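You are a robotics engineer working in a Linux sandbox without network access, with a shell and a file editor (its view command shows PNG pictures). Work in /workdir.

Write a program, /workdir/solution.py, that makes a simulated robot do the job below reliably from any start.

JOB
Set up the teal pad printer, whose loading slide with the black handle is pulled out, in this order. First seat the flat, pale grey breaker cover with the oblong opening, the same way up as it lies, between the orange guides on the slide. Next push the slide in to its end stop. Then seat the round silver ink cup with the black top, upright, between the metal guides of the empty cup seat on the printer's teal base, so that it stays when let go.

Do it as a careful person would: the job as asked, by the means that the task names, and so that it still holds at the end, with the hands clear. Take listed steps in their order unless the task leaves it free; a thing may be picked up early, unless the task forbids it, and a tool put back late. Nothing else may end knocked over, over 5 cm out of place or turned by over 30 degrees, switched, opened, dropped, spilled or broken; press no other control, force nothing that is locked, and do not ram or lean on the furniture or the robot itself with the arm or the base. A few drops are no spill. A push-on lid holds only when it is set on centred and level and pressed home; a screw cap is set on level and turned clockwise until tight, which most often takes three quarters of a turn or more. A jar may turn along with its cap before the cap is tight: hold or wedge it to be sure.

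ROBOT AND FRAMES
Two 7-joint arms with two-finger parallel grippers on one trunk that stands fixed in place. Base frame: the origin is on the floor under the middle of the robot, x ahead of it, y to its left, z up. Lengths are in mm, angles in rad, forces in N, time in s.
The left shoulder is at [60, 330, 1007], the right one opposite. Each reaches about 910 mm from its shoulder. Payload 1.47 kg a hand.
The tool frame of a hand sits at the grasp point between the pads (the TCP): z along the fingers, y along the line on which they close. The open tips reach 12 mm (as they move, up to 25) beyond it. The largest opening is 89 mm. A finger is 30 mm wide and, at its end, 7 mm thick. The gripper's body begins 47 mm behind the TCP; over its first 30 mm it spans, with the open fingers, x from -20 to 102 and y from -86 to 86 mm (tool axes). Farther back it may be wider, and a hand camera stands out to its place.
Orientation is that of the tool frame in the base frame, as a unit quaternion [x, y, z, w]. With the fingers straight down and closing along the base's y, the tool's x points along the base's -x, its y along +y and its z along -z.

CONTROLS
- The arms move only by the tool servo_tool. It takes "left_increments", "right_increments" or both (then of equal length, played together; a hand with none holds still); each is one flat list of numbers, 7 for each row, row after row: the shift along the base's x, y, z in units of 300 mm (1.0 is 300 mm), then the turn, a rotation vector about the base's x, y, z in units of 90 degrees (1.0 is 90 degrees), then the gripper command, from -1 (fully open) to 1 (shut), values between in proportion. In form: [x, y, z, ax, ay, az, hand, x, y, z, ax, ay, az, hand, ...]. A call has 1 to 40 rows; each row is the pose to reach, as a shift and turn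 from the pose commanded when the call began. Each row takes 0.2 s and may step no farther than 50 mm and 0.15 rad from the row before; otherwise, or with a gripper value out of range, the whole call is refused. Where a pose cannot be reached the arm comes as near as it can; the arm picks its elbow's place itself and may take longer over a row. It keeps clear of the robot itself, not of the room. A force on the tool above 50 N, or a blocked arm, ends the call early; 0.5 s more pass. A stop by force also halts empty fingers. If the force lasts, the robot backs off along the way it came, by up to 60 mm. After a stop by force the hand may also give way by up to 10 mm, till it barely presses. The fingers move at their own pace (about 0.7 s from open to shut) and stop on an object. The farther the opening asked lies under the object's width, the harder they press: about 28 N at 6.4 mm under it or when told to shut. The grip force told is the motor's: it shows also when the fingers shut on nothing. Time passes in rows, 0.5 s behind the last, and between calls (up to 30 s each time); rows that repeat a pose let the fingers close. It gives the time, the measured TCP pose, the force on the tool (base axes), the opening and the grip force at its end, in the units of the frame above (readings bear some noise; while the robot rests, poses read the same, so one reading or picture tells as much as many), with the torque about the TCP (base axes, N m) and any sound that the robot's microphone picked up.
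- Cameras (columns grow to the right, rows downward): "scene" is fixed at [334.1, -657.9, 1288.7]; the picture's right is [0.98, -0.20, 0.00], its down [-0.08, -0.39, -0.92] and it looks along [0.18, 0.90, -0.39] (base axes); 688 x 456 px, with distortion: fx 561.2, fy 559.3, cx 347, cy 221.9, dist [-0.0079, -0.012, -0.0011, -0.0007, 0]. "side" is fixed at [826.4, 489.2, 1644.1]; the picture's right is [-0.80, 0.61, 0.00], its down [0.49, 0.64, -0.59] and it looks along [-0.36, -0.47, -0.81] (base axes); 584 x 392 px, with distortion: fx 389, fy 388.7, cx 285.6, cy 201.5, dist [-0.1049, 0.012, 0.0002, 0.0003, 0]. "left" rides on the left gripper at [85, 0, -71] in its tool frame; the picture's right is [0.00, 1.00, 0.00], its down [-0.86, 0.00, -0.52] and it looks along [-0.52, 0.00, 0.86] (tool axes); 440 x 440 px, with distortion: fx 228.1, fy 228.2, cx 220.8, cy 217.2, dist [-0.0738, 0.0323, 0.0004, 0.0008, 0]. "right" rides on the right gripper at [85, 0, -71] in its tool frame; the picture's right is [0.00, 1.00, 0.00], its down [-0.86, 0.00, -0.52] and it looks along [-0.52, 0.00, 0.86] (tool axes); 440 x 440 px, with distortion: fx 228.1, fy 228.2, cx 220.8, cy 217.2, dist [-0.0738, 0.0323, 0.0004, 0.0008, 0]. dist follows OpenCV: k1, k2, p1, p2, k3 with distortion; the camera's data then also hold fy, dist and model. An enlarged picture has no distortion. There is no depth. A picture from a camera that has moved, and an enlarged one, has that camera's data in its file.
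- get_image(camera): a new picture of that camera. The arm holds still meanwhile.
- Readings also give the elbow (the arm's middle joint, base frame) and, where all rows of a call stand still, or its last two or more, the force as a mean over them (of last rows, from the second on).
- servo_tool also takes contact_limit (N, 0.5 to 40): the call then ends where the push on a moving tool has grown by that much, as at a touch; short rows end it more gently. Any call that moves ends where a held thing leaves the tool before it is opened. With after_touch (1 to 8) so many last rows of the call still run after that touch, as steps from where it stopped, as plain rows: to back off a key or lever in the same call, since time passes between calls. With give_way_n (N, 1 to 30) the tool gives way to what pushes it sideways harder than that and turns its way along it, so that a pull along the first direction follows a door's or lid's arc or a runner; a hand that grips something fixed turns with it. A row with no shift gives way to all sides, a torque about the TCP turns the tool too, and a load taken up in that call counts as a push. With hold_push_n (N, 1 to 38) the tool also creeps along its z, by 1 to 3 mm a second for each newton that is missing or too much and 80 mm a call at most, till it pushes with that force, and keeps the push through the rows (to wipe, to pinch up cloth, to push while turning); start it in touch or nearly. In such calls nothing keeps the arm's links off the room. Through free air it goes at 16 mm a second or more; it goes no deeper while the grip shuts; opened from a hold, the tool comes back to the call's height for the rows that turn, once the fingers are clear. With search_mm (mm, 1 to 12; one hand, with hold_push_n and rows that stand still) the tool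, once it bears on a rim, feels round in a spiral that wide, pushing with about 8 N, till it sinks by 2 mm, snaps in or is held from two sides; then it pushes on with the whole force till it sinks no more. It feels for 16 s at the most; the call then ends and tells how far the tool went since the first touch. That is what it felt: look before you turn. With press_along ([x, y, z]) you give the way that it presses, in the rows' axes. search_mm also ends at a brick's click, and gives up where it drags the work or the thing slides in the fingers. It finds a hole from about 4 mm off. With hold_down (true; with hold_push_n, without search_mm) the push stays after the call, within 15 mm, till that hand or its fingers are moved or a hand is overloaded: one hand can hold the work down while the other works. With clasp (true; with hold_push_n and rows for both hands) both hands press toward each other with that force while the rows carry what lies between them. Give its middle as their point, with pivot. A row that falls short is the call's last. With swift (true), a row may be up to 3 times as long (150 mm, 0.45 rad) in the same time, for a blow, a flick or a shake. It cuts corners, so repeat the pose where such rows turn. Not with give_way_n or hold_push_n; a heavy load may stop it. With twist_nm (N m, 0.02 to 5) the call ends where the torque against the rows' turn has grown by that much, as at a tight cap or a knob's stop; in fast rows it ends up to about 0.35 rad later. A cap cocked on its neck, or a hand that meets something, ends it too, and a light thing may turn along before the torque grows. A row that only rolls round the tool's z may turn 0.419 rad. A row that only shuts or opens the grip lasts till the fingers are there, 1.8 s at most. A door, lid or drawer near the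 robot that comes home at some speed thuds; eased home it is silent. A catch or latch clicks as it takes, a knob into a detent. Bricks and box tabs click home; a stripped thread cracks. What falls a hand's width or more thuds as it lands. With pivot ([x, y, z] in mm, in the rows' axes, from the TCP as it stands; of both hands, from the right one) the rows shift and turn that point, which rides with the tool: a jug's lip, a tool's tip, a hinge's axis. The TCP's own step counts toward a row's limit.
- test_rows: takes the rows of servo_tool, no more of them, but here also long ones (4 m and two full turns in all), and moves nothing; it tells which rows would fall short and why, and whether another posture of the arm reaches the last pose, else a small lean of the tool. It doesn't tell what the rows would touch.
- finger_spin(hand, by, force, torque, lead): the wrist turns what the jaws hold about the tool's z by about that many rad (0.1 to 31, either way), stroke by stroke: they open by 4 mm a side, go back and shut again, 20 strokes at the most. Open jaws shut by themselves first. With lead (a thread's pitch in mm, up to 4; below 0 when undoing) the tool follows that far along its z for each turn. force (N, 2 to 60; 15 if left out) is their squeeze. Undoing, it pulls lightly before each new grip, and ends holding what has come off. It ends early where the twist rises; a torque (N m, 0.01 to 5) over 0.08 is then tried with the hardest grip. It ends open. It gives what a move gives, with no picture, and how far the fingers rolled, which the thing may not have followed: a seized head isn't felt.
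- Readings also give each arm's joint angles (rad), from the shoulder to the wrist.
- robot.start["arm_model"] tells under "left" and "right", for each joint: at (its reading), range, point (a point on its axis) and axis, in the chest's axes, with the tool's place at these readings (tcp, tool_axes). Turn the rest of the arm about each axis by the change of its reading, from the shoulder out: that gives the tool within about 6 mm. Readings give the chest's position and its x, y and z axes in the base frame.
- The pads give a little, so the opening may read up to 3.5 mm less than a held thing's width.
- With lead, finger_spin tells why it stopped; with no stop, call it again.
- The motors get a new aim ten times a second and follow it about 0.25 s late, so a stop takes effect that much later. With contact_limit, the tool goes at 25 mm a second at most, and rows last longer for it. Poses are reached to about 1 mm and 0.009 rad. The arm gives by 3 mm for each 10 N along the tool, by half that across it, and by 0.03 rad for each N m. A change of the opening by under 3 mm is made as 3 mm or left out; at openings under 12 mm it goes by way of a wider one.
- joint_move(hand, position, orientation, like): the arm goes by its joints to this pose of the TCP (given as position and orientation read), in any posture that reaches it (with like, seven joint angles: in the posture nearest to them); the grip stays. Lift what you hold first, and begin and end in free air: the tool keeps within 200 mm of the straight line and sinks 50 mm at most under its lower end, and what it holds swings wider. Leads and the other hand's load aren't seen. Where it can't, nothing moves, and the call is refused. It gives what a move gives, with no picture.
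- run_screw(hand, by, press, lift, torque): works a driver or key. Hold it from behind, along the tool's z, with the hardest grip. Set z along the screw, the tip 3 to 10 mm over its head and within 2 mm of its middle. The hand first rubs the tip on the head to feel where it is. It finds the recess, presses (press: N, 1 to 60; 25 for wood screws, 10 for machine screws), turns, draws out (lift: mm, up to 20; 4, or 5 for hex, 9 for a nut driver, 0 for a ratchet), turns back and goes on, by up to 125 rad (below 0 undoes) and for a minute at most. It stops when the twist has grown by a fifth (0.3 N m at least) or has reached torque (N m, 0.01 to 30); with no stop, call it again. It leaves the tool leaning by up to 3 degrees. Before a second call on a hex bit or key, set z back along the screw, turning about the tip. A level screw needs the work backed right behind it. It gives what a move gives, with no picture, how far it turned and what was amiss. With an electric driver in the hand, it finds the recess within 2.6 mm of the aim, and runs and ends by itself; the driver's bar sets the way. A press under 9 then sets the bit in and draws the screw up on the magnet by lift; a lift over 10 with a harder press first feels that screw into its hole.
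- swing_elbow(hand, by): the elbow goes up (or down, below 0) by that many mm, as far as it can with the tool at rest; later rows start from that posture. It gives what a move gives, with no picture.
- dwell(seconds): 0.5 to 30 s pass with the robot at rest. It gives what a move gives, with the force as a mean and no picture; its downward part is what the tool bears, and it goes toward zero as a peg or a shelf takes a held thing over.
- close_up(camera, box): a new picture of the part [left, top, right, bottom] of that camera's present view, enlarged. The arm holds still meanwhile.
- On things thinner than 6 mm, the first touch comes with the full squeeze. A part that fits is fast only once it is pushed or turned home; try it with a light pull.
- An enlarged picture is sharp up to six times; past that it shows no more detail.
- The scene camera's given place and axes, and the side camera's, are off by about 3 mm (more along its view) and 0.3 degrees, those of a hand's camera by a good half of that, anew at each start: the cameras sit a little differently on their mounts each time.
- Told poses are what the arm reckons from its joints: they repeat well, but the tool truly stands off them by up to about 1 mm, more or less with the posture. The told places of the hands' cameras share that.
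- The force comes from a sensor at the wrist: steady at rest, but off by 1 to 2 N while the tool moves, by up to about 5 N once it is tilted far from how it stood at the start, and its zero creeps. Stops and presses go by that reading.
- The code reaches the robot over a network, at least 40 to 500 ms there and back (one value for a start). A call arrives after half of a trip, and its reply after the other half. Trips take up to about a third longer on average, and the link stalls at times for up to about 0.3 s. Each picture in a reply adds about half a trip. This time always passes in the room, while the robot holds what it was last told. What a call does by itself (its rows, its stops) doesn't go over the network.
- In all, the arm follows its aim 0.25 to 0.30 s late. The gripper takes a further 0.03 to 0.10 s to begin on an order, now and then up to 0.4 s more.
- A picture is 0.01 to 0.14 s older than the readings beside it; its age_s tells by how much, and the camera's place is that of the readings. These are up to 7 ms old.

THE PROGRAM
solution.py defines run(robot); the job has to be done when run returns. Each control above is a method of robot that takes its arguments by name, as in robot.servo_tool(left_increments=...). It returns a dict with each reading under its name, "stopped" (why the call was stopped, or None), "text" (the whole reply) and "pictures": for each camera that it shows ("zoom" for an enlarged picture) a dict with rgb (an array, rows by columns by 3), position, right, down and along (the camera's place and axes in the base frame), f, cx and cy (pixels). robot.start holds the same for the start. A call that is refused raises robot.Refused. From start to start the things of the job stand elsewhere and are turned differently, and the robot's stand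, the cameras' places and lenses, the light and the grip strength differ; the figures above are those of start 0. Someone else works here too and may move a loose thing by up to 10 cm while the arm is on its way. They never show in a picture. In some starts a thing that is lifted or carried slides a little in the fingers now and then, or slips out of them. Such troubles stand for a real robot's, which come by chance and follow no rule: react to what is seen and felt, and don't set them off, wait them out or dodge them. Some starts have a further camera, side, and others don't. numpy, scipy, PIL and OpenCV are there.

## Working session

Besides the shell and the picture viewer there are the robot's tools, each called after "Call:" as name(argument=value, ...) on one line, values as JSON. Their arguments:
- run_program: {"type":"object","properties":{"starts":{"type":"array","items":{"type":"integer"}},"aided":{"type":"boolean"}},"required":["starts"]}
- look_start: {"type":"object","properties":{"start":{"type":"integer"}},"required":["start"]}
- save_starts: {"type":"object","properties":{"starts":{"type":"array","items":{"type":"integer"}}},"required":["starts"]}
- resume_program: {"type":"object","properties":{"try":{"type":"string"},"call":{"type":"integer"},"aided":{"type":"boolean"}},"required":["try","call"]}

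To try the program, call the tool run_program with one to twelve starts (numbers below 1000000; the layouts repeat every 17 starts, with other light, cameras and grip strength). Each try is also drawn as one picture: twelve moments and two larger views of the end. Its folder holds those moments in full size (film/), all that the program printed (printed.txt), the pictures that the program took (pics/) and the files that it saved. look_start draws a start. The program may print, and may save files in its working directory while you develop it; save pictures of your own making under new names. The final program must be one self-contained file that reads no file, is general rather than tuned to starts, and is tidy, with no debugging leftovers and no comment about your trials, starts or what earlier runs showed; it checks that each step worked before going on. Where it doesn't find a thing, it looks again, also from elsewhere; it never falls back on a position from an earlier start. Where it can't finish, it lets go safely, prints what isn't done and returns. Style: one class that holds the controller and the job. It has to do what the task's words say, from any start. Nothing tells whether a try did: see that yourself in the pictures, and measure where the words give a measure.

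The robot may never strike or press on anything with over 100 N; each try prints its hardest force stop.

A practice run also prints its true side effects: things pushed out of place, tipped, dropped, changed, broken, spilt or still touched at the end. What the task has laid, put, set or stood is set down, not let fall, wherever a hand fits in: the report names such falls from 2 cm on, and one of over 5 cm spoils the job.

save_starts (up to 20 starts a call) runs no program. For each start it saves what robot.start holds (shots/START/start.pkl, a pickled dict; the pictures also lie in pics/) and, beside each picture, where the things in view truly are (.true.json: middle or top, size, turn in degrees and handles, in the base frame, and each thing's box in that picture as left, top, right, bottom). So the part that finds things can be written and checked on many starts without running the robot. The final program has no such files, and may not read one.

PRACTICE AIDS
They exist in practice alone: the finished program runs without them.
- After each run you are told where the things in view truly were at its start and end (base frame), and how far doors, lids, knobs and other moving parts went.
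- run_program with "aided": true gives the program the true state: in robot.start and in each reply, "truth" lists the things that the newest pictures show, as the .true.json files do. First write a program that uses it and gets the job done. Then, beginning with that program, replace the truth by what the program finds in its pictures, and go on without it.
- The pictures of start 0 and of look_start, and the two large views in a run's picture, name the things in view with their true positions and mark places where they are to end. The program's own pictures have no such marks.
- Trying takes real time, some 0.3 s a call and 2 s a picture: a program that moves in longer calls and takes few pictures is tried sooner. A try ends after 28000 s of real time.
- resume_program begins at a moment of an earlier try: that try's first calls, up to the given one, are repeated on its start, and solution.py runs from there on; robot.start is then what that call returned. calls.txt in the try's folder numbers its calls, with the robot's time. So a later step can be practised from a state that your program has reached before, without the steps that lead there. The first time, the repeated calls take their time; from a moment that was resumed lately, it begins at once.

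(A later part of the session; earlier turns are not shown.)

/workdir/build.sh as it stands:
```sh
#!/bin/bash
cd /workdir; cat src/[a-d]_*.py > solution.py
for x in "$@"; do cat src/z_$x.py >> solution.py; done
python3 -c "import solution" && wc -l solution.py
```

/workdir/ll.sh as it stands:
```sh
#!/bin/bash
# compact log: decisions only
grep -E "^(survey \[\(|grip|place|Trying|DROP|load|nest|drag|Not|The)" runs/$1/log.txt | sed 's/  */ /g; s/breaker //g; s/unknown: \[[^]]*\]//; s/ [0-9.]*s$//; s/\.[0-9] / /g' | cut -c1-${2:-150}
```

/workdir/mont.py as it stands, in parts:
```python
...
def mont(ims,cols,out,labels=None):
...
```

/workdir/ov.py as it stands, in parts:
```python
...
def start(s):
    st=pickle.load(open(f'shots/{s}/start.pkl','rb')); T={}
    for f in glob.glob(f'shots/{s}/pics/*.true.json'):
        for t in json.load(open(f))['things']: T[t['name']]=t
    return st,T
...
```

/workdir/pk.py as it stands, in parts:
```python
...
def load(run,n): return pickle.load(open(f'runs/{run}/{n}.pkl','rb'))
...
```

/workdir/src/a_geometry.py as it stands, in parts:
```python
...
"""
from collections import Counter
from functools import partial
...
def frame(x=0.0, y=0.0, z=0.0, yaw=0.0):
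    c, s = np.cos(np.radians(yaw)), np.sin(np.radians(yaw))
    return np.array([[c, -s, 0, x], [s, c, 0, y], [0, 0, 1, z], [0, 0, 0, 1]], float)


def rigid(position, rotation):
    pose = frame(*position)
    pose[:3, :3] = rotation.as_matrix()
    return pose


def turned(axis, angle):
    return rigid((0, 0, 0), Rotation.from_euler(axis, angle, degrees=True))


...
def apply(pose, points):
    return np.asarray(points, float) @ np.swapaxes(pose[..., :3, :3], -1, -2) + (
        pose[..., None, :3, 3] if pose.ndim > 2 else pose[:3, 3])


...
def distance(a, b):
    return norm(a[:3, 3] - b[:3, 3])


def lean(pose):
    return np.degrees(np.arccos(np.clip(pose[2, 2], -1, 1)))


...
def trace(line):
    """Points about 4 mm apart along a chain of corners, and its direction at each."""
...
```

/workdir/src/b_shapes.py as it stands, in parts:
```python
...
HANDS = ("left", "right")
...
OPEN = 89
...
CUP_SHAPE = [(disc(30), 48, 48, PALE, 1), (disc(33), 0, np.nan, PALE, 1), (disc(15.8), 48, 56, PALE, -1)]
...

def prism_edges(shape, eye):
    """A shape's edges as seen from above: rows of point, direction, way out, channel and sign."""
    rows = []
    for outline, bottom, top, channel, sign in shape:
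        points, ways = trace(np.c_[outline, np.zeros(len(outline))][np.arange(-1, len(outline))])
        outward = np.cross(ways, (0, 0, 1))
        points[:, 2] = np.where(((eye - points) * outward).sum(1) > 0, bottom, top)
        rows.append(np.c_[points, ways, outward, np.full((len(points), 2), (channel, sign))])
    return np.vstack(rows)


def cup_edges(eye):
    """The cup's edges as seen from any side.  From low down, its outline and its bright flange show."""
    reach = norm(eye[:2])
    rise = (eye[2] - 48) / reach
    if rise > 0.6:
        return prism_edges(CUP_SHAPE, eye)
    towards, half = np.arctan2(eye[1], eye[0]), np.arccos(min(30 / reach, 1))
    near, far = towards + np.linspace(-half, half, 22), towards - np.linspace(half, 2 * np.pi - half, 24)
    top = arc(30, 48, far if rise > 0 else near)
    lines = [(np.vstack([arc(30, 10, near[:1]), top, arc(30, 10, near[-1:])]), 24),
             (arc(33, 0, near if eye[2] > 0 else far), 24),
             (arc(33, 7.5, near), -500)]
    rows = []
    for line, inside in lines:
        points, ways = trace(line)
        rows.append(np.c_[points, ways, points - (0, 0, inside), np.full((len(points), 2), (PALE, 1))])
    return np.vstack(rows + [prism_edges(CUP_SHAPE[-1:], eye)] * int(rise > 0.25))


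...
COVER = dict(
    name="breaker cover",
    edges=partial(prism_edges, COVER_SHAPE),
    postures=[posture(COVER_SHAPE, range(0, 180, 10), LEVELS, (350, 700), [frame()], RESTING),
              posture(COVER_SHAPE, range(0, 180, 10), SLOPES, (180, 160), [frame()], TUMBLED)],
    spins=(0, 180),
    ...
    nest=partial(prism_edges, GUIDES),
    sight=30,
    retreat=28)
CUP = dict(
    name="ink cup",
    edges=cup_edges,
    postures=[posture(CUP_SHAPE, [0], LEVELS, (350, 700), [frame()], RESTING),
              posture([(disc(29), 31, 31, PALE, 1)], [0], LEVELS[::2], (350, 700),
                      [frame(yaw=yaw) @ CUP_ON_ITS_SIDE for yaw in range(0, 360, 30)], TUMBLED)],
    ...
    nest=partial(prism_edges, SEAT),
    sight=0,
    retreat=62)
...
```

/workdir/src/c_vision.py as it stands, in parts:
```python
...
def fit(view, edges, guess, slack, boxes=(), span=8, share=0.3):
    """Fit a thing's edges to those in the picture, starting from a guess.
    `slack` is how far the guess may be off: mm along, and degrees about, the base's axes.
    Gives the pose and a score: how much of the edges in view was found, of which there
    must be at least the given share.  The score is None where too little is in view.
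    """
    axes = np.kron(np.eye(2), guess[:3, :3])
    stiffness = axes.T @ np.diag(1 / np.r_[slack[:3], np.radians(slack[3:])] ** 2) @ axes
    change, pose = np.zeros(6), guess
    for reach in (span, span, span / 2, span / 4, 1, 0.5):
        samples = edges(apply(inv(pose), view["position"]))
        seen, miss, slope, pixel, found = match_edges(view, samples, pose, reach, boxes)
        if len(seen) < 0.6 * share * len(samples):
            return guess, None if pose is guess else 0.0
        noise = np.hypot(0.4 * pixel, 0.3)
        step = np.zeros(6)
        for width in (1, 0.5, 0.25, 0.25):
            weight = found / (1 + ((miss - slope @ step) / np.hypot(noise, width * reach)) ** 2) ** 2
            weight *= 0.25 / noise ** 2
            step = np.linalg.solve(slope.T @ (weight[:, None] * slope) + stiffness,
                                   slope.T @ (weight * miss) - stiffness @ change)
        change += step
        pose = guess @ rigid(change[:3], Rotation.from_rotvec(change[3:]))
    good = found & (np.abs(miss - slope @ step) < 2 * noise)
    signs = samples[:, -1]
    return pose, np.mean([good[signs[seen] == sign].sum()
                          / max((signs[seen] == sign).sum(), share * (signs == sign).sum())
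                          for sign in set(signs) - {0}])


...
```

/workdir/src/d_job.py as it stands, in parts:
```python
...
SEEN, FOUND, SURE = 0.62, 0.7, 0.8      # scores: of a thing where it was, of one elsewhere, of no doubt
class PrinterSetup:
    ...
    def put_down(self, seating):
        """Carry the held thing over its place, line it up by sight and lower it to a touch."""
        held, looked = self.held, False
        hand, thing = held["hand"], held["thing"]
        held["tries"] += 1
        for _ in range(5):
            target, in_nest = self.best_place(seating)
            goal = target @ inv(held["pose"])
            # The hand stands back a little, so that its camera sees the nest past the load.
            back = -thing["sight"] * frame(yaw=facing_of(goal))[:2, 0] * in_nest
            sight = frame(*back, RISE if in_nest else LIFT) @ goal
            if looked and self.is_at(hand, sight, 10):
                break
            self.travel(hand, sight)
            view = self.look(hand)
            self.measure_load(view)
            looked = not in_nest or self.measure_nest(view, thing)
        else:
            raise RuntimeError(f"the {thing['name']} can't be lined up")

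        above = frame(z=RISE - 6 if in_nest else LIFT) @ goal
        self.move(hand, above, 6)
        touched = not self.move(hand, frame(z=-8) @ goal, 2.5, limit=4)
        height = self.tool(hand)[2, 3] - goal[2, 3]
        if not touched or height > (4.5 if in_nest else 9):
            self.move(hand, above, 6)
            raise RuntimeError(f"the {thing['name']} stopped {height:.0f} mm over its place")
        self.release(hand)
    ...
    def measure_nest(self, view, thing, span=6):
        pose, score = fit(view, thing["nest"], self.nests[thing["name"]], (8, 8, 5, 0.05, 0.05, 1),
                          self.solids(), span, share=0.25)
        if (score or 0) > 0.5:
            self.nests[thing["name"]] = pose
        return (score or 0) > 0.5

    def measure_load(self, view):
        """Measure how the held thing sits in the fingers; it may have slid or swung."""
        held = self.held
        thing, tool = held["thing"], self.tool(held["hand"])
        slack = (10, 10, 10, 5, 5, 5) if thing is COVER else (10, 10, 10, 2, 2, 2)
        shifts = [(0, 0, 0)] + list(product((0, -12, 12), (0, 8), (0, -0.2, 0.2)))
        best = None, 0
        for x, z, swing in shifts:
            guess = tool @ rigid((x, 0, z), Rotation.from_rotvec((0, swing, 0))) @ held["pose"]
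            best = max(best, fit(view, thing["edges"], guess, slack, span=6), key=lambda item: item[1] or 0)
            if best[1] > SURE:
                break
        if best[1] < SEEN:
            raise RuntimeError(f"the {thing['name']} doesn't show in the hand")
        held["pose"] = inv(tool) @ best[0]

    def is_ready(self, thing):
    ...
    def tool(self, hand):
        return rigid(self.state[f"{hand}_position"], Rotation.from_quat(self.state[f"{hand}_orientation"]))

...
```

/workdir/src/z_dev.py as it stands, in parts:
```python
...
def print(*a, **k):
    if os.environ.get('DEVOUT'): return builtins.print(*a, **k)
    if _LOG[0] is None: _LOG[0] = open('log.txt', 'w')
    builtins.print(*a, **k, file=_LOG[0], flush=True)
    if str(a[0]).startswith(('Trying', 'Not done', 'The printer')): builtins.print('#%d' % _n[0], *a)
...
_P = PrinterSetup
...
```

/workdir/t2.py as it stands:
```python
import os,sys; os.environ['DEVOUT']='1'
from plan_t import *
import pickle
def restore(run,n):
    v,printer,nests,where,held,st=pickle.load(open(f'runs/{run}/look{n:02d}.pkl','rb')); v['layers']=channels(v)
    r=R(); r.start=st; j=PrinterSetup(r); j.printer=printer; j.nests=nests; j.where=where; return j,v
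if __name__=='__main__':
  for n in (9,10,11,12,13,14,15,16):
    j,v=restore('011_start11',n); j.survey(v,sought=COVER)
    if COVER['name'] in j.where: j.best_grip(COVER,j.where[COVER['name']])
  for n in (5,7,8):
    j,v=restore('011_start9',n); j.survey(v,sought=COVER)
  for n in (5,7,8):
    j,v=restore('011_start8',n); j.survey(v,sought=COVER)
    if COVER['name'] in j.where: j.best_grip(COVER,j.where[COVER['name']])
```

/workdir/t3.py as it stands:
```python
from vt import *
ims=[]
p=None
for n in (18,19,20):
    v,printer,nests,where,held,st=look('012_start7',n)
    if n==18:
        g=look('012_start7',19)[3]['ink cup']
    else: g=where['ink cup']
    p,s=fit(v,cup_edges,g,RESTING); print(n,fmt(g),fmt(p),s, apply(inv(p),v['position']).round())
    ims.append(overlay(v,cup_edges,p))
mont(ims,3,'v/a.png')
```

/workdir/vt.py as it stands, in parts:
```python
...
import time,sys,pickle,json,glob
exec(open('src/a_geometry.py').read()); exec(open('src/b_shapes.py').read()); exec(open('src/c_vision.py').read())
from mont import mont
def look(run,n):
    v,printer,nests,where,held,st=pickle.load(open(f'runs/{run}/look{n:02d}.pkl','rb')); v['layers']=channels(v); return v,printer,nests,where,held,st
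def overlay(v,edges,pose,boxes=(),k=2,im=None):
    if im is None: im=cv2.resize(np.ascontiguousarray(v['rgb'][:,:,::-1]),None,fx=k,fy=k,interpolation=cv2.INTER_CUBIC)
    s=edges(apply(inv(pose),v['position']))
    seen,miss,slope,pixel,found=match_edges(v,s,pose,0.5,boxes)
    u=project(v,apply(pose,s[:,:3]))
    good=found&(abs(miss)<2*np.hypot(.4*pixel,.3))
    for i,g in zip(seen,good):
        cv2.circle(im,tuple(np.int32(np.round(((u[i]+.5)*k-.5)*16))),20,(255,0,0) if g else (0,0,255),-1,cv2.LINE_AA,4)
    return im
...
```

```bash
cd /workdir && sed -n '/#4[5-9] /,/#7[2] /p' runs/012_start8/log.txt | cut -c1-170 | head -90
```

```text
  #45 look 11 right
survey [('breaker cover', '( 554.4 -226.3  821.8 |    3.8)', 0.1)] unknown: []  C[94 90 - 90 17 17 6 -] K[-] 1.2s
grip 86 right (  -0.0  -16.0   21.1 | f  90.0 t  0.0) ( 555.4 -242.3  842.9 | f  93.8 t  0.0) 1.6s
route right [('( 555.4 -242.3  912.9 | f  93.8 t  0.0)', 43)] 0.1s
  #46 107.2s r n4 ( 555.6 -241.9  913.1 | f  94.0 t  0.1) err 0.4 0.004  w88.9 F [0.1, -0.1, -0.2] J [0.3, 0.2, -0.2, 2.0, 0.0, 1.0, -1.5] e1287  
  #47 look 12 right
survey [('breaker cover', '( 554.0 -226.2  821.0 |    3.8)', 0.2)] unknown: []  C[100] K[-] 0.0s
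grip 80 right (  -0.0  -16.0   21.1 | f  90.0 t  0.0) ( 555.1 -242.1  842.1 | f  93.8 t  0.0) 1.6s
  #48 110.1s r n2 ( 555.0 -242.9  912.1 | f  93.5 t  0.1) err 0.8 0.005  w88.9 F [0.1, -0.2, -0.3] J [0.3, 0.2, -0.2, 2.0, 0.0, 1.0, -1.5] e1286  
  #49 114.5s r n19 ( 554.9 -241.6  841.7 | f  94.0 t  0.2) err 0.7 0.004 4 w88.9 F [0.3, -0.1, -0.3] J [0.3, 0.3, -0.2, 2.1, 0.1, 0.8, -1.5] e1274  
  #50 look 13 right
survey [('breaker cover', '( 553.9 -226.3  821.2 |    3.8)', 0.3)] unknown: []  C[100] K[-] 0.0s
  #51 116.2s r n3 ( 555.0 -241.5  842.1 | f  94.0 t  0.0) err 0.4 0.003  w75.2 F [0.4, 0.0, -0.3] J [0.3, 0.3, -0.2, 2.1, 0.1, 0.8, -1.5] e1274  
  #52 117.9s r n5 ( 555.1 -241.2  853.5 | f  94.0 t  0.0) err 0.7 0.000 10 w75.2 F [0.2, 0.1, -1.1] J [0.3, 0.3, -0.2, 2.1, 0.1, 0.8, -1.5] e1277  
place ( 640.2   -6.7  871.7 |    0.1) True 0.3s
route right [('( 555.0 -171.2  932.1 | f  94.0 t  0.0)', 13), ('( 592.3  -52.1  932.1 | f  90.2 t  0.2)', 16), ('( 640.3  -52.0  916.1 | f  90.2 t  0.2)', 13)] 1.7s
  #53 122.0s r n7 ( 555.0 -171.6  932.4 | f  94.0 t  0.0) err 0.5 0.000  w75.2 F [0.2, -0.3, -1.1] J [0.4, 0.2, -0.1, 1.9, 0.0, 1.0, -1.3] e1284  
  #54 124.2s r n8 ( 592.2  -52.0  931.8 | f  90.5 t  0.3) err 0.3 0.006  w75.2 F [0.3, -0.3, -1.2] J [0.5, 0.5, -0.1, 1.5, 0.0, 1.2, -1.1] e1244  
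  #55 125.7s r n4 ( 640.4  -52.4  916.6 | f  90.0 t  0.3) err 0.6 0.009  w75.2 F [-0.2, -0.3, -0.9] J [0.5, 0.6, -0.1, 1.3, 0.0, 1.2, -1.2] e1209  
  #56 look 14 right
load ( 640.3  -37.1  895.7 |   -0.2 lean 0.3 to -176) in tool [15.3 -0.2 20.8]  C[96]
nest False ( 640.2   -6.7  871.7 |    0.1)  G[0]
place ( 640.2   -6.7  871.7 |    0.1) True 0.3s
  #57 look 15 right
load ( 640.2  -37.0  895.7 |   -0.2 lean 0.3 to -175) in tool [15.5 -0.3 20.8]  C[95]
nest False ( 640.2   -6.7  871.7 |    0.1)  G[0]
place ( 640.2   -6.7  871.7 |    0.1) True 0.3s
  #58 look 16 right
load ( 640.2  -37.1  895.7 |   -0.2 lean 0.3 to -175) in tool [15.4 -0.3 20.8]  C[96]
nest False ( 640.2   -6.7  871.7 |    0.1)  G[0]
place ( 640.2   -6.7  871.7 |    0.1) True 0.3s
  #59 look 17 right
load ( 640.2  -37.1  895.6 |   -0.2 lean 0.3 to -174) in tool [15.4 -0.3 20.9]  C[95]
nest False ( 640.2   -6.7  871.7 |    0.1)  G[0]
place ( 640.2   -6.7  871.7 |    0.1) True 0.3s
  #60 look 18 right
load ( 640.2  -37.1  895.7 |   -0.2 lean 0.3 to -174) in tool [15.3 -0.3 20.8]  C[95]
nest False ( 640.2   -6.7  871.7 |    0.1)  G[0]
Trying to seat the breaker cover: the breaker cover can't be lined up
place ( 640.2   -6.7  871.7 |    0.1) True 0.3s
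  #61 look 19 right
load ( 640.2  -37.0  895.7 |   -0.2 lean 0.3 to -176) in tool [15.4 -0.3 20.8]  C[95]
nest False ( 640.2   -6.7  871.7 |    0.1)  G[0]
place ( 640.2   -6.7  871.7 |    0.1) True 0.3s
  #62 look 20 right
load ( 640.2  -37.0  895.7 |   -0.2 lean 0.3 to -176) in tool [15.5 -0.3 20.8]  C[95]
nest False ( 640.2   -6.7  871.7 |    0.1)  G[0]
place ( 640.2   -6.7  871.7 |    0.1) True 0.3s
  #63 look 21 right
load ( 640.2  -37.1  895.7 |   -0.2 lean 0.3 to -174) in tool [15.3 -0.3 20.8]  C[95]
nest False ( 640.2   -6.7  871.7 |    0.1)  G[0]
place ( 640.2   -6.7  871.7 |    0.1) True 0.3s
  #64 look 22 right
load ( 640.2  -37.1  895.6 |   -0.2 lean 0.3 to -174) in tool [15.4 -0.3 20.9]  C[95]
nest False ( 640.2   -6.7  871.7 |    0.1)  G[0]
place ( 640.2   -6.7  871.7 |    0.1) True 0.3s
  #65 look 23 right
load ( 640.2  -37.1  895.7 |   -0.2 lean 0.3 to -173) in tool [15.3 -0.3 20.9]  C[96]
nest False ( 640.2   -6.7  871.7 |    0.1)  G[0]
Trying to seat the breaker cover: the breaker cover can't be lined up
place ( 530.4 -246.8  815.7 |    0.1) False 0.3s
route right [('( 592.4  -52.4  932.6 | f  90.3 t  0.3)', 13), ('( 530.8 -192.0  932.6 | f  90.3 t  0.3)', 16), ('( 530.8 -262.0  848.6 | f  90.3 t  0.3)', 22)] 2.0s
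  #66 134.5s r n4 ( 591.6  -52.0  932.4 | f  90.0 t  0.5) err 0.9 0.006  w75.2 F [0.4, 0.1, -1.5] J [0.5, 0.5, -0.1, 1.5, 0.0, 1.2, -1.1] e1244  
  #67 136.9s r n9 ( 531.6 -191.7  933.1 | f  90.5 t  0.2) err 1.0 0.004  w75.2 F [0.3, -0.3, -1.5] J [0.4, 0.1, -0.1, 2.0, 0.0, 1.0, -1.3] e1293  
  #68 139.0s r n7 ( 530.3 -262.6  848.2 | f  90.5 t  0.4) err 0.9 0.004  w75.2 F [0.1, -0.1, -1.3] J [0.3, 0.2, -0.2, 2.2, 0.0, 0.8, -1.5] e1285  
  #69 look 24 right
load ( 530.1 -247.1  827.4 |    0.3) in tool [15.6 -0.1 20.7]  C[100]
place ( 530.4 -246.8  815.7 |    0.1) False 0.3s
  #70 140.6s r n2 ( 531.1 -261.5  848.3 | f  90.0 t  0.3) err 1.0 0.005  w75.2 F [0.1, 0.0, -1.2] J [0.3, 0.2, -0.2, 2.2, 0.0, 0.8, -1.5] e1285  
  #71 142.2s r n9 ( 530.4 -262.1  842.1 | f  90.0 t  0.2) err 13.6 0.005 4 w75.2 F [0.2, 0.0, -0.5] J [0.3, 0.2, -0.2, 2.2, 0.0, 0.8, -1.5] e1284 stopped in row 5 (right 
  #72 143.7s r n3 ( 530.5 -262.0  842.1 | f  90.0 t  0.2) err 0.1 0.000  w85.5 F [0.3, -0.2, -0.7] J [0.3, 0.2, -0.2, 2.2, 0.0, 0.8, -1.5] e1284  
```

```bash
cd /workdir && python3 - <<'E'
from vt import *
ims=[]
for run,n in (('012_start8',14),('012_start11',14),('012_start11',15)):
    v=look(run,n)[0]; ims.append(cv2.resize(np.ascontiguousarray(v['rgb'][:,:,::-1]),None,fx=1.4,fy=1.4))
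mont(ims,3,'v/a.png')
E
./ll.sh 012_start8 130 | head -40; ./ll.sh 012_start13 130; for r in runs/012*; do grep -h -A1 "^load" $r/log.txt | grep -E "^load" | sed 's/  */ /g' | cut -c1-120; echo; done | grep -E "K\[|^$"
```

```text
survey [('cover', '( 561 -129 818 | 176.9)', 0.9), ('ink cup', '( 575 228 815 | 0.1)', 0.9)]  G[81 81 29 29 41 42 43 41] C[64 62 7
nest True ( 640 -6 871 | 0.1) G[77]
survey [('cover', '( 563 -127 818 | 176.4)', 0.3), ('ink cup', '( 574 228 815 | 0.1)', 0.6)]  C[96] K[98]
grip 91 right ( -0 -4 24 | f 90 t 15.0) ( 562 -131 842 | f 86 t 15.0)
survey [('cover', '( 562 -124 822 | 176.4)', 0.5)]  C[100] K[-]
grip 78 right ( -0 -4 24 | f 90 t 15.0) ( 561 -128 846 | f 86 t 15.0)
survey [('cover', '( 561 -124 822 | 176.5)', 0.2)]  C[100] K[-]
place ( 640 -6 871 | -179.9) True
Trying to seat the cover: the cover slipped out of the fingers
survey [('cover', '( 563 -194 822 | -3.6)', 0.3)]  C[100 100 - 99 24 19 20 0] K[-]
grip 57 right ( -0 -4 24 | f 90 t 15.0) ( 562 -198 846 | f 86 t 15.0)
survey [('cover', '( 563 -194 822 | -3.7)', 0.2)]  C[100] K[-]
grip 52 right ( -0 -4 24 | f 90 t 15.0) ( 562 -199 846 | f 86 t 15.0)
survey [('cover', '( 562 -195 821 | -3.7)', 0.3)]  C[100] K[-]
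place ( 640 -6 871 | 0.1) True
Trying to seat the cover: the cover slipped out of the fingers
survey [('cover', '( 559 -197 822 | -1.1)', 0.2)]  C[100 100 - 99 22 21 22 6] K[-]
grip 86 right ( -0 -4 24 | f 90 t 15.0) ( 559 -201 846 | f 88 t 15.0)
survey [('cover', '( 559 -197 822 | -1.0)', 0.3)]  C[100] K[-]
grip 81 right ( -0 -4 24 | f 90 t 15.0) ( 559 -202 846 | f 89 t 15.0)
survey [('cover', '( 559 -197 822 | -1.0)', 0.3)]  C[100] K[-]
place ( 640 -6 871 | 0.1) True
Trying to seat the cover: the cover slipped out of the fingers
survey [('cover', '( 554 -226 821 | 3.8)', 0.1)]  C[94 90 - 90 17 17 6 -] K[-]
grip 86 right ( -0 -16 21 | f 90 t 0.0) ( 555 -242 842 | f 93 t 0.0)
survey [('cover', '( 554 -226 821 | 3.8)', 0.2)]  C[100] K[-]
grip 80 right ( -0 -16 21 | f 90 t 0.0) ( 555 -242 842 | f 93 t 0.0)
survey [('cover', '( 553 -226 821 | 3.8)', 0.3)]  C[100] K[-]
place ( 640 -6 871 | 0.1) True
load ( 640 -37 895 | -0 lean 0 to -176) in tool [15 -0 20.8] C[96]
nest False ( 640 -6 871 | 0.1) G[0]
place ( 640 -6 871 | 0.1) True
load ( 640 -37 895 | -0 lean 0 to -175) in tool [15 -0 20.8] C[95]
nest False ( 640 -6 871 | 0.1) G[0]
place ( 640 -6 871 | 0.1) True
load ( 640 -37 895 | -0 lean 0 to -175) in tool [15 -0 20.8] C[96]
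nest False ( 640 -6 871 | 0.1) G[0]
place ( 640 -6 871 | 0.1) True
load ( 640 -37 895 | -0 lean 0 to -174) in tool [15 -0 20.9] C[95]
nest False ( 640 -6 871 | 0.1) G[0]
survey [('cover', '( 571 -282 818 | 59.3)', 0.5)]  G[83 83 42 40 44 42 38 83] C[100 83 25 18 23 - - 21] K[27 21 28 - 4 23 19 3]
nest True ( 639 92 874 | -0.2) G[94]
grip 58 right ( -0 -4 24 | f 90 t 15.0) ( 567 -280 842 | f -30 t 15.0)
survey [('cover', '( 572 -280 820 | 59.3)', 0.1)]  C[100] K[18 16 27 17 9 - 1 15]
grip 49 right ( -0 -4 24 | f 90 t 15.0) ( 568 -277 844 | f -30 t 15.0)
survey [('cover', '( 572 -280 820 | 59.2)', 0.2)]  C[100] K[9 20 26 25 11]
place ( 639 92 874 | 179.8) True
load ( 643 63 885 | 174 lean 0 to -165) in tool [-4 1 37.2] C[87]
nest True ( 640 94 875 | -0.2) G[62]
place ( 529 -147 818 | 179.8) False
load ( 528 -146 830 | 179.6) in tool [-3 1 37.1] C[100]
place ( 529 -147 818 | 179.8) False
survey [('cover', '( 529 -148 820 | 179.7)', 0.1)]  C[100] K[26 5 15 16 18 12 9 17]
grip 56 right ( -0 -4 24 | f 90 t 15.0) ( 529 -152 845 | f 89 t 15.0)
survey [('cover', '( 529 -148 820 | 179.7)', 0.3)]  C[100] K[16 17 7 8 18 20 6 -]
grip 55 right ( -0 -4 24 | f 90 t 15.0) ( 529 -152 844 | f 89 t 15.0)
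survey [('cover', '( 529 -148 820 | 179.7)', 0.3)]  C[100] K[26 25 27 11 11 18 17]
place ( 640 94 875 | 179.8) True
load ( 642 63 898 | 179 lean 0 to -169) in tool [-3 1. 25.1] C[90]
nest True ( 640 94 875 | -0.2) G[59]
place ( 640 94 875 | 179.8) True
survey [('cover', '( 640 93 876 | -179.9)', 0.1)]  C[98] K[17 16 - - 14 7 - -]
nest True ( 640 94 875 | -0.3) G[95]
nest True ( 769 91 874 | -0.0) G[85]
survey [('cover', '( 772 91 873 | -179.8)', 0.1)]  C[81] K[- - 26 15 28 10 8 -]
survey [('ink cup', '( 506 443 816 | -0.2)', 0.2)]  K[98 39 23 - 8 8 14 11]
grip 10 left ( 0 0 38 | f -0 t 30.0) ( 506 443 854 | f -0 t 30.0)
survey [('ink cup', '( 507 443 817 | -0.2)', 0.1)]  K[100]
grip 1 left ( 0 0 38 | f -0 t 30.0) ( 507 443 855 | f -0 t 30.0)
survey [('ink cup', '( 507 444 817 | -0.2)', 0.2)]  K[87]
place ( 780 297 868 | -0.2) True
load ( 770 294 879 | -0 lean 0 to 102) in tool [-34 1 38.4] K[81]
nest True ( 780 297 867 | -0.1) S[100]
place ( 780 297 867 | -0.1) True
load ( 779 297 892 | 0 lean 0 to 17) in tool [-34 2 37.9] K[86]
nest True ( 780 297 867 | -0.2) S[100]
place ( 780 297 867 | -0.2) True
survey [('ink cup', '( 780 297 868 | -0.2)', 0.7)]  K[74 15 20 22 12 - 7 30 76]
nest True ( 779 297 868 | -0.0) S[98]
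The printer is set up.
load ( 768.6 194.6 894.9 | -15.4 lean 11.0 to 12) in tool [-27.4 1.1 27.1] K[75 | 77 77 77 76 75 75]
load ( 788.0 200.4 895.1 | -15.2 lean 11.3 to -167) in tool [-20.4 1.3 32.5] K[76 | 77 77 76 76 76 76]
load ( 770.4 196.1 894.8 | -15.6 lean 11.0 to 14) in tool [-28. 1. 27.3] K[75 | 75 75 75 75 75 75]
load ( 788.2 200.6 895.0 | -15.6 lean 10.9 to -165) in tool [-20.4 1.3 33.3] K[78 78 50 78 78 50 80]
load ( 779.4 198.0 894.2 | -14.6 lean 0.5 to -146) in tool [-19.8 1.2 33.2] K[76 | 76 76 76 76 76 74]
load ( 770.4 195.7 895.4 | -15.0 lean 10.6 to 14) in tool [-27.2 1. 27.6] K[76 76 80]
load ( 787.8 201.2 894.7 | -15.5 lean 10.6 to -166) in tool [-20.2 1.1 33. ] K[77 77 64 80]
load ( 778.9 197.3 894.4 | -15.0) in tool [-20.2 1.6 33. ] K[72 | 75 74 74 73 73 72]

load ( 781.4 246.0 894.5 | 0.1 lean 0.4 to 90) in tool [-20.3 1.9 32.7] K[83]

load ( 770.4 294.9 879.3 | -0.5 lean 0.5 to 102) in tool [-34.5 1.6 38.4] K[81]
load ( 779.7 297.5 892.0 | 0.0 lean 0.5 to 17) in tool [-34.9 2.3 37.9] K[86]

load ( 778.4 299.5 893.1 | -0.3 lean 0.5 to 51) in tool [-20. -0.1 32.1] K[81]

load ( 779.2 300.3 889.4 | -0.0) in tool [-19.6 -0.2 32.8] K[77 | 77 77 77 77 77 75]

load ( 780.0 198.3 895.7 | -0.1) in tool [-18.7 0.9 32.7] K[82]


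load ( 770.7 199.7 890.6 | -0.1 lean 10.8 to 1) in tool [-27. 1.7 27.5] K[75 | 77 77 77 77 75 75]
load ( 788.3 198.4 890.4 | -0.1 lean 11.1 to -178) in tool [-19.5 1.6 33. ] K[77 77 65 84]
load ( 771.5 197.5 891.9 | -0.2 lean 10.4 to 2) in tool [-26.5 1.7 27.6] K[75 | 79 79 79 79 75 75]
load ( 788.1 199.6 890.6 | 0.4 lean 10.8 to -177) in tool [-19.1 1.2 32.8] K[77 77 64 84]
load ( 771.5 198.2 891.7 | -0.2 lean 11.0 to 2) in tool [-26.9 1.6 27.4] K[75 | 79 79 77 77 75 75]
load ( 788.0 199.3 891.5 | -0.1 lean 10.8 to -178) in tool [-19.5 1.2 33.3] K[79 79 65 82]
load ( 779.1 198.8 889.7 | 0.2 lean 0.5 to 20) in tool [-21.3 1.5 33.1] K[75 | 75 75 75 75 75 74]
```

View /workdir/v/a.png

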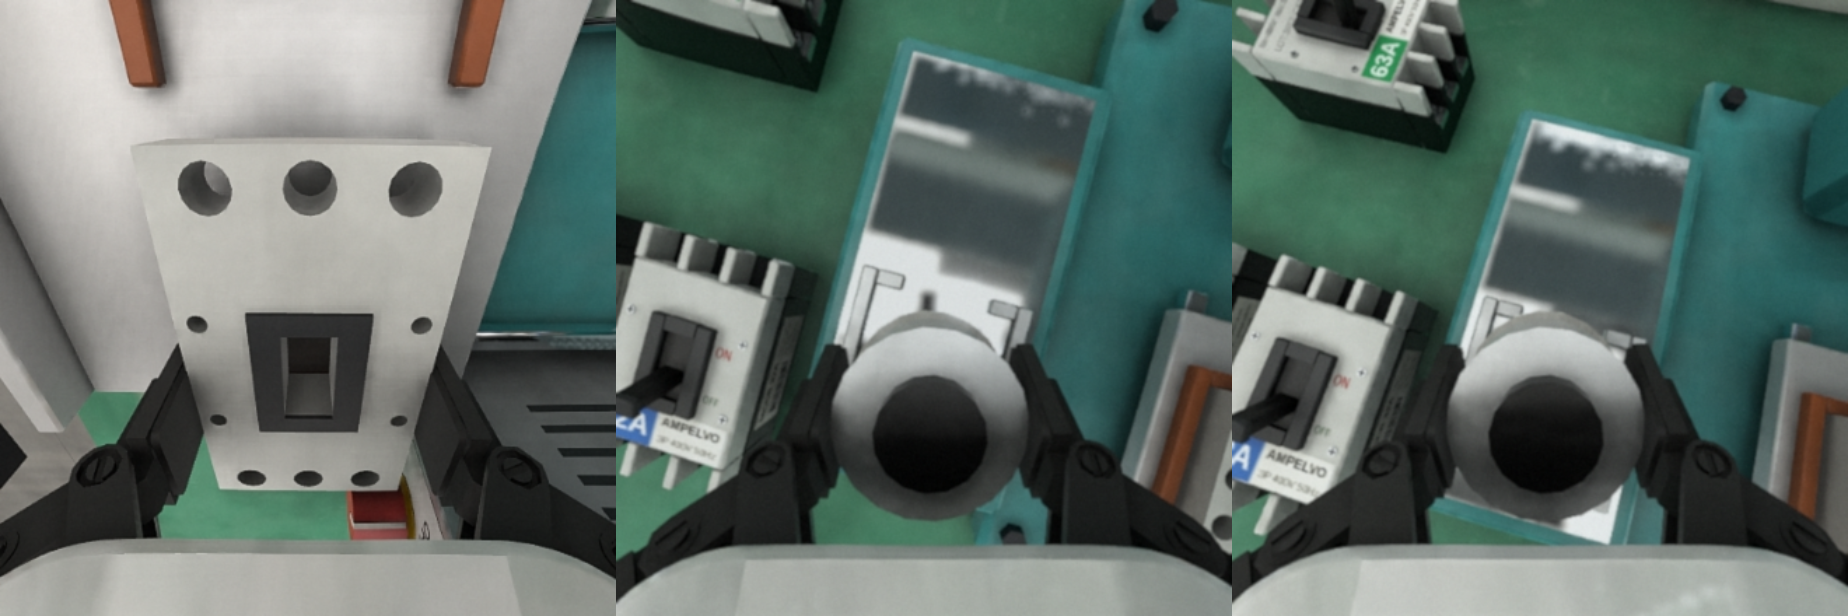

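```bash
cd /workdir && python3 - <<'E'
import re
def sub(f,a,b,n=1):
    s=open(f).read(); assert s.count(a)>=1,(f,a); open(f,'w').write(s.replace(a,b) if n==0 else s.replace(a,b,n))
B='src/b_shapes.py'; C='src/c_vision.py'; D='src/d_job.py'
sub(B,'''def prism_edges(shape, eye):
    """A shape's edges as seen from above: rows of point, direction, way out, channel and sign."""
    rows = []
    for outline, bottom, top, channel, sign in shape:
        points, ways = trace(np.c_[outline, np.zeros(len(outline))][np.arange(-1, len(outline))])
        outward = np.cross(ways, (0, 0, 1))
        points[:, 2] = np.where(((eye - points) * outward).sum(1) > 0, bottom, top)
        rows.append(np.c_[points, ways, outward, np.full((len(points), 2), (channel, sign))])
''','''def prism_edges(shape, eye, shaded):
    """A shape's edges as seen from above: rows of point, direction, way out, channel and sign.

    A pale top that is shaded may be darker than what is round it.
    """
    rows = []
    for outline, bottom, top, channel, sign in shape:
        points, ways = trace(np.c_[outline, np.zeros(len(outline))][np.arange(-1, len(outline))])
        outward = np.cross(ways, (0, 0, 1))
        points[:, 2] = np.where(((eye - points) * outward).sum(1) > 0, bottom, top)
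        signs = np.where(shaded & (sign > 0) & (points[:, 2] == top), 0, sign)
        rows.append(np.c_[points, ways, outward, np.full(len(points), channel), signs])
''')
sub(B,'def cup_edges(eye):','def cup_edges(eye, shaded):')
sub(B,'return prism_edges(CUP_SHAPE, eye)','return prism_edges(CUP_SHAPE, eye, shaded)')
sub(B,'prism_edges(CUP_SHAPE[-1:], eye)]','prism_edges(CUP_SHAPE[-1:], eye, shaded)]')
sub(B,'min(30 / reach, 1)','min(30 / reach, 0.9)')
sub(B,'    sight=30,','    sights=(30, 0, 50),')
sub(B,'    sight=0,','    sights=(0, 30),')
sub(C,'samples = edges(apply(inv(pose), view["position"]))','samples = edges(apply(inv(pose), view["position"]), shaded=lean(guess) > 70)')
sub(C,'for sign in set(signs) - {0}])','for sign in set(signs)])')
sub(D,'''        slack = (10, 10, 10, 5, 5, 5) if thing is COVER else (10, 10, 10, 2, 2, 2)
        shifts = [(0, 0, 0)] + list(product((0, -12, 12), (0, 8), (0, -0.2, 0.2)))
        best = None, 0
        for x, z, swing in shifts:
            guess = tool @ rigid((x, 0, z), Rotation.from_rotvec((0, swing, 0))) @ held["pose"]
            best = max(best, fit(view, thing["edges"], guess, slack, span=6), key=lambda item: item[1] or 0)
            if best[1] > SURE:
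                break
        if best[1] < SEEN:
            raise RuntimeError(f"the {thing['name']} doesn't show in the hand")
        held["pose"] = inv(tool) @ best[0]
''','''        slack = (10, 10, 10, 5, 5, 5) if thing is COVER else (10, 10, 10, 2, 2, 2)
        fits = []
        for x, z, swing in product((0, -12, 12), (0, 8), (0, -12, 12)):
            guess = tool @ frame(x, 0, z) @ turned("y", swing) @ held["pose"]
            pose, score = fit(view, thing["edges"], guess, slack, span=6)
            fits.append((pose, (score or 0) - abs(swing) / 100 - (abs(x) + z) / 1000))
        pose, score = max(fits, key=second)
        if score < SEEN:
            raise RuntimeError(f"the {thing['name']} doesn't show in the hand")
        held["pose"] = inv(tool) @ pose
''')
sub(D,'''        held["tries"] += 1
        for _ in range(5):
''','''        held["tries"] += 1
        sights = deque(thing["sights"])
        for _ in range(6):
''')
sub(D,'back = -thing["sight"] *','back = -sights[0] *')
sub(D,'''            looked = not in_nest or self.measure_nest(view, thing)
''','''            looked = not in_nest or self.measure_nest(view, thing)
            if not looked:
                sights.rotate(-1)
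''')
sub('src/a_geometry.py','import Counter','import Counter, deque')
sub('vt.py',"s=edges(apply(inv(pose),v['position']))","s=edges(apply(inv(pose),v['position']),lean(pose)>70)")
E
./build.sh dev; python3 t3.py
cat > t4.py <<'E'
from t2 import *
import glob
for f in sorted(glob.glob('runs/01[012]*/look*.pkl')):
    run,n=f.split('/')[1],int(f[-6:-4])
    v,printer,nests,where,held,st=pickle.load(open(f,'rb'))
    if held and held['thing']=='ink cup':
        j,v=restore(run,n); j.held=dict(held,thing=CUP)
        if distance(j.tool(held['hand']),nests['ink cup'])<100:
            print(run,n,end=' '); j.measure_load(v); j.measure_nest(v,CUP)
E
python3 t4.py | paste - - | sed 's/  */ /g' | cut -c1-200
```

```text
1139 solution.py
18 ( 493.5  320.8  847.6 | yaw   46.1 lean 94.7 toward -127) ( 493.5  320.8  847.7 | yaw   46.2 lean 94.7 toward -127) 0.963855421686747 [-383.  -74.  -22.]
19 ( 493.5  320.8  847.6 | yaw   46.1 lean 94.7 toward -127) ( 495.4  319.0  851.7 | yaw   45.6 lean 94.7 toward -128) 0.8847399829497017 [-69.  -1. 188.]
20 ( 495.3  318.8  851.7 | yaw   45.3 lean 94.5 toward -128) ( 495.7  319.7  852.3 | yaw   46.1 lean 95.1 toward -128) 0.6546320943836471 [-42.   0. 198.]
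010_start2 14 load ( 779.7 203.5 894.5 | -0.1 lean 0.5 to -67) in tool [-19.6 -2.1 33.5] K[87 | 87 87 86 86 75 75]	nest True ( 780.2 202.4 871.0 | -0.5) S[96]
010_start3 19 load ( 778.7 251.0 895.4 | 0.1 lean 0.4 to -4) in tool [-19.2 0.5 32.6] K[85 | 85 85 85 84 77 77]	nest True ( 780.0 250.1 871.3 | 0.1) S[82]
010_start4 19 load ( 829.8 301.4 895.2 | -0.0 lean 0.6 to 32) in tool [-18.5 -0.6 31.9] K[89 | 89 89 89 89 74 74]	nest True ( 829.9 300.4 870.7 | -0.0) S[86]
010_start5 15 load ( 782.0 247.9 888.8 | -0.4) in tool [-19.1 0.8 33.3] K[76 | 76 76 76 76 72 72]	nest True ( 780.3 249.5 866.7 | -0.3) S[89]
010_start6 13 load ( 780.4 251.8 890.3 | 0.0 lean 0.4 to 5) in tool [-19.5 -0.6 32.4] K[76 | 76 76 76 76 75 75]	nest True ( 779.8 250.1 865.3 | -0.1) S[87]
011_start10 38 load ( 778.2 299.6 893.5 | 134.8) in tool [-9.7 -0.2 35.7] K[93 | 94 94 94 94 93 93]	nest True ( 778.5 299.6 871.1 | 0.0) S[94]
012_start11 14 load ( 777.9 196.7 893.7 | -14.9 lean 0.5 to -125) in tool [-19.7 1.5 32.8] K[75 | 75 75 74 74 73 73]	nest True ( 779.0 198.3 870.3 | -0.0) S[96]
012_start11 15 load ( 779.4 198.3 894.4 | -14.8 lean 0.7 to -178) in tool [-27.6 1. 27.2] K[76 | 77 76 76 76 76 75]	nest True ( 778.8 198.1 870.1 | 0.1) S[82]
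012_start11 16 load ( 779.3 198.6 893.4 | -15.2) in tool [-20.7 0.9 33. ] K[75 | 75 75 75 75 73 73]	nest True ( 779.2 198.5 870.6 | -0.1) S[92]
012_start11 17 load ( 779.8 198.6 894.2 | -15.1 lean 0.6 to -149) in tool [-27.6 1.1 28.2] K[78 | 80 80 80 79 78 78]	nest True ( 779.2 198.2 870.1 | 0.1) S[82]
012_start11 18 load ( 779.4 198.0 894.2 | -14.6 lean 0.5 to -146) in tool [-19.8 1.2 33.2] K[76 | 76 76 76 76 74 73]	nest True ( 779.1 198.4 870.2 | -0.0) S[95]
012_start11 19 load ( 779.4 198.0 894.2 | -14.6 lean 0.5 to -157) in tool [-19.8 1.2 33.2] K[76 | 78 78 78 76 76 76]	nest True ( 779.1 198.5 870.2 | -0.0) S[95]
012_start11 20 load ( 779.6 199.3 893.7 | -15.1 lean 0.6 to -165) in tool [-27.3 0.9 28.3] K[77 | 80 80 80 80 80 77]	nest True ( 779.0 198.2 870.2 | 0.1) S[85]
012_start11 21 load ( 778.9 197.3 894.4 | -15.0) in tool [-20.2 1.6 33. ] K[72 | 75 73 73 73 72 72]	nest True ( 779.0 198.0 870.2 | -0.0) S[95]
012_start12 10 load ( 781.4 246.0 894.5 | 0.1 lean 0.4 to 90) in tool [-20.3 1.9 32.7] K[83 | 83 83 83 83 75 75]	nest True ( 781.7 248.3 869.8 | -0.1) S[87]
012_start13 20 load ( 770.4 294.9 879.3 | -0.5 lean 0.5 to 102) in tool [-34.5 1.6 38.4] K[81 | 81 81 71 71 71 36]	nest True ( 780.1 297.6 867.7 | -0.1) S[90]
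012_start13 21 load ( 779.6 297.7 892.0 | 0.0 lean 0.6 to -0) in tool [-35.1 2.2 37.9] K[86 | 88 88 86 86 71 69]	nest True ( 780.0 297.7 867.5 | -0.2) S[82]
012_start14 16 load ( 778.4 299.5 893.1 | -0.3 lean 0.5 to 51) in tool [-20. -0.1 32.1] K[81 | 81 81 81 81 78 78]	nest True ( 778.6 299.2 869.3 | -0.3) S[96]
012_start15 16 load ( 779.2 300.3 889.4 | -0.0) in tool [-19.6 -0.2 32.8] K[77 | 77 77 77 77 72 72]	nest True ( 779.6 300.0 865.8 | -0.1) S[88]
012_start16 11 load ( 780.0 198.3 895.7 | -0.1) in tool [-18.7 0.9 32.7] K[82 | 83 82 82 82 82 82]	nest True ( 780.1 199.2 871.4 | -0.2) S[90]
012_start8 34 load ( 779.6 199.8 889.4 | -0.0) in tool [-19.8 1.5 32.9] K[75 | 75 75 75 75 75 75]	nest True ( 779.6 198.6 865.9 | 0.0) S[90]
012_start8 35 load ( 778.9 197.9 890.3 | -0.1 lean 0.4 to 52) in tool [-26.7 2.2 27. ] K[77 | 82 82 82 82 77 77]	nest True ( 780.0 198.2 866.6 | 0.1) S[94]
012_start8 36 load ( 780.1 197.7 890.9 | -0.1) in tool [-19.5 1.4 32.8] K[75 | 79 75 75 75 75 74]	nest True ( 779.5 198.7 866.2 | -0.0) S[90]
012_start8 37 load ( 779.3 198.9 890.3 | 0.4 lean 0.4 to 125) in tool [-26. 1.8 27.4] K[77 | 84 84 84 82 77 77]	nest True ( 779.9 198.7 866.9 | 0.0) S[88]
012_start8 38 load ( 779.9 198.4 890.6 | -0.0 lean 0.7 to 19) in tool [-20. 1.4 32.5] K[75 | 77 75 75 75 74 74]	nest True ( 779.3 198.7 866.5 | -0.0) S[93]
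012_start8 39 load ( 779.8 199.0 890.8 | -0.1 lean 0.8 to -175) in tool [-26.3 1.5 28.5] K[79 | 83 83 83 82 79 79]	nest True ( 780.2 198.8 866.3 | 0.0) S[82]
012_start8 40 load ( 779.1 198.8 889.7 | 0.2 lean 0.5 to 20) in tool [-21.3 1.5 33.1] K[75 | 75 75 75 75 72 72]	nest True ( 779.5 198.5 865.5 | 0.0) S[92]
```

Call:
resume_program(try="012_start7", call=55)

```text
start 7: the program ran to its end; ended at 336 s after 69 calls; force stops 2, the hardest at 122 N; side effects: none; picture: runs/013_start7/film.png
truly, at the start (base frame, mm): blank breaker cover middle [547.0, -177.0, 830.0], turned 126.0 degrees; pad printer fixture top [640.0, -6.0, 876.0], turned -90.0 degrees; pad printer loading slide middle [605.0, -6.0, 872.0], slid to 130.0 (shut 0.0, open 130.0); ink cup middle [486.0, 224.0, 848.0], turned -66.0 degrees; ink cup seat top [780.0, 200.0, 870.0], turned -90.0 degrees; pad printer power switch middle [675.0, -146.0, 905.0], turned to 0.0 degrees (shut 0.0, open 90.0); pad printer print button middle [681.0, -234.0, 905.0], slid to -0.0 (shut 0.0, open 2.0); pad printer printing pad middle [770.0, 30.0, 1000.0], slid to -0.0 (shut 0.0, open 70.0)
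truly, at the end (base frame, mm): blank breaker cover middle [769.0, -6.0, 886.0], turned -178.0 degrees; pad printer fixture top [770.0, -6.0, 876.0], turned -90.0 degrees; pad printer loading slide middle [735.0, -6.0, 872.0], slid to -0.0 (shut 0.0, open 130.0); ink cup middle [475.0, 296.0, 851.0], turned -21.0 degrees; ink cup seat top [780.0, 200.0, 870.0], turned -90.0 degrees; lens cloth middle [554.0, 498.0, 821.0], its own corners [[476.0, 561.0, 824.0], [491.0, 424.0, 821.0], [628.0, 436.0, 824.0], [613.0, 573.0, 821.0]], 100% lying open; pad printer print button middle [681.0, -234.0, 905.0], slid to -0.0 (shut 0.0, open 2.0); pad printer power switch middle [675.0, -146.0, 905.0], turned to 0.0 degrees (shut 0.0, open 90.0); thirty-two amp unmarked breaker handle middle [741.0, 309.0, 893.0], turned to -18.0 degrees (shut -18.0, open 18.0); hundred twenty-five amp unmarked breaker handle middle [741.0, 419.0, 893.0], turned to -18.0 degrees (shut -18.0, open 18.0)
truly, parts that move: pad printer loading slide slides from 0 (shut) to 130 (open) mm: 130 at the start, -0 to 130 on the way, -0 at the end; pad printer power switch turns from 0 (shut) to 90 (open) degrees: 0 at the start, 0 to 0 on the way, 0 at the end; pad printer print button slides from 0 (shut) to 2 (open) mm: -0 at the start, -0 to -0 on the way, -0 at the end; pad printer printing pad slides from 0 (shut) to 70 (open) mm: -0 at the start, -0 to -0 on the way, -0 at the end; thirty-two amp unmarked breaker handle turns from -18 (shut) to 18 (open) degrees: -18 at the start, -18 to -18 on the way, -18 at the end; hundred twenty-five amp unmarked breaker handle turns from -18 (shut) to 18 (open) degrees: -18 at the start, -18 to -18 on the way, -18 at the end; sixty-three amp breaker handle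 turns from -18 (shut) to 18 (open) degrees: -18 at the start, -18 to -18 on the way, -18 at the end
#4 Trying to find the printer: the left hand met something on its way
#14 Trying to find the printer: the orange guides are nowhere to be seen
#18 Trying to find the printer: the left hand met something on its way
#28 Trying to find the printer: the orange guides are nowhere to be seen
#38 Trying to find the printer: the orange guides are nowhere to be seen
#48 Trying to find the printer: the orange guides are nowhere to be seen
#58 Trying to find the printer: the orange guides are nowhere to be seen
#68 Trying to find the printer: the orange guides are nowhere to be seen
#69 Not done: find the printer; seat the breaker cover; push the slide in; seat the ink cup
```

```bash
cd /workdir && cat > mkres.py <<'E'
"""python3 mkres.py RUN look step : dev hook that restores what was known at that look and begins at that step"""
import sys,pickle,numpy as np
run,n,step=sys.argv[1],int(sys.argv[2]),int(sys.argv[3])
v,printer,nests,where,held,st=pickle.load(open(f'runs/{run}/look{n:02d}.pkl','rb'))
d=lambda x:{k:np.round(p,5).tolist() for k,p in x.items()}
open('src/z_resume.py','w').write(f'''

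def _restore(s):
    s.printer = np.array({np.round(printer,5).tolist()})
    s.nests = {{k: np.array(p) for k, p in {d(nests)}.items()}}
    s.where = {{k: np.array(p) for k, p in {d(where)}.items()}}
    s.leans = {{k: lean(p) for k, p in s.where.items()}}
    s.opening = {{h: min(OPEN, round(s.state[h + '_grip_width'] + 0.4)) for h in HANDS}}
    s.robot_start = None
    if {step} >= 3: s.loose = [CUP]
_P.find_printer = _restore
if {step} >= 2: _P.seat_cover = lambda s: None
if {step} >= 3: _P.push_slide = lambda s: None
''')
E
python3 mkres.py 012_start7 14 3 && ./build.sh dev resume; cat runs/012_start7/calls.txt | sed -n 50,60p | cut -c1-100; python3 - <<'E'
import pickle,glob,numpy as np
for f in sorted(glob.glob('shots/*/start.pkl')):
    s=pickle.load(open(f,'rb')); print(f.split('/')[1],s['left_position'],s['right_position'],end=' | ')
E
```

```text
1152 solution.py
50 133.6 s servo_tool
51 135.4 s servo_tool
52 141.3 s servo_tool
53 143.0 s servo_tool
54 145.0 s servo_tool
55 147.1 s servo_tool
56 147.5 s get_image
57 148.8 s get_image
58 153.4 s servo_tool
59 153.8 s get_image
60 158.0 s servo_tool
0 [352.1, 171.5, 1112.1] [381.3, -88.7, 1167.3] | 1 [343.4, 188.0, 1111.5] [385.3, -65.1, 1150.0] | 10 [388.5, 250.9, 1105.2] [385.6, -65.8, 1146.6] | 11 [418.5, 197.9, 1120.2] [370.3, -128.0, 1096.3] | 12 [364.0, 144.8, 1092.3] [372.4, -119.8, 1145.0] | 13 [368.9, 278.8, 1102.7] [385.4, -69.7, 1109.1] | 14 [389.7, 249.5, 1133.8] [385.4, -70.8, 1159.6] | 15 [391.1, 247.9, 1086.9] [483.6, -81.3, 1110.1] | 16 [412.5, 209.8, 1168.7] [350.2, -174.8, 1165.8] | 17 [381.8, 262.9, 1124.7] [386.2, -64.3, 1139.6] | 18 [310.2, 238.8, 1155.9] [398.1, -544.3, 1121.8] | 19 [357.9, 159.1, 1195.2] [407.7, -220.4, 1088.3] | 2 [362.6, 149.4, 1139.2] [342.5, -188.9, 1142.2] | 20 [389.5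, 248.7, 1115.6] [372.2, -121.5, 1099.9] | 21 [340.7, 193.8, 1185.7] [387.2, -58.9, 1185.9] | 22 [343.8, 187.4, 1157.3] [374.8, -113.6, 1193.5] | 23 [348.5, 178.4, 1137.9] [383.5, -78.8, 1194.0] | 24 [338.3, 196.6, 1142.4] [364.1, -145.4, 1177.5] | 25 [359.9, 155.1, 1094.8] [373.5, -117.9, 1173.6] | 26 [333.0, 206.1, 1184.1] [370.0, -128.4, 1143.4] | 27 [357.7, 294.3, 1110.1] [388.7, -49.0, 1132.6] | 28 [357.3, 159.3, 1146.5] [374.7, -115.1, 1122.0] | 29 [354.6, 165.9, 1142.2] [463.9, -651.4, 1110.0] | 3 [319.5, 226.6, 1185.4] [388.0, -52.5, 1110.4] | 30 [315.1, 232.8, 1155.1] [390.0, -39.2, 1097.2] | 31 [305.1, 245.5, 1153.0] [383.6, -79.2, 1105.6] | 32 [320.3, 225.3, 1138.0] [317.2, -44.2, 1169.9] | 33 [343.8, 187.3, 1173.1] [374.6, -111.7, 1091.1] | 4 [378.7, 313.0, 1138.0] [390.1, -35.9, 1193.0] | 5 [349.0, 177.4, 1170.3] [379.5, -95.8, 1184.5] | 6 [312.0, 236.3, 1185.3] [383.8, -77.0, 1110.9] | 7 [336.5, 200.3, 1179.2] [377.7, -106.2, 1147.3] | 8 [412.8, 208.9, 1139.3] [362.8, -146.9, 1167.4] | 9 [351.9, 171.3, 1141.5] [377.4, -105.0, 1166.5] | 
```

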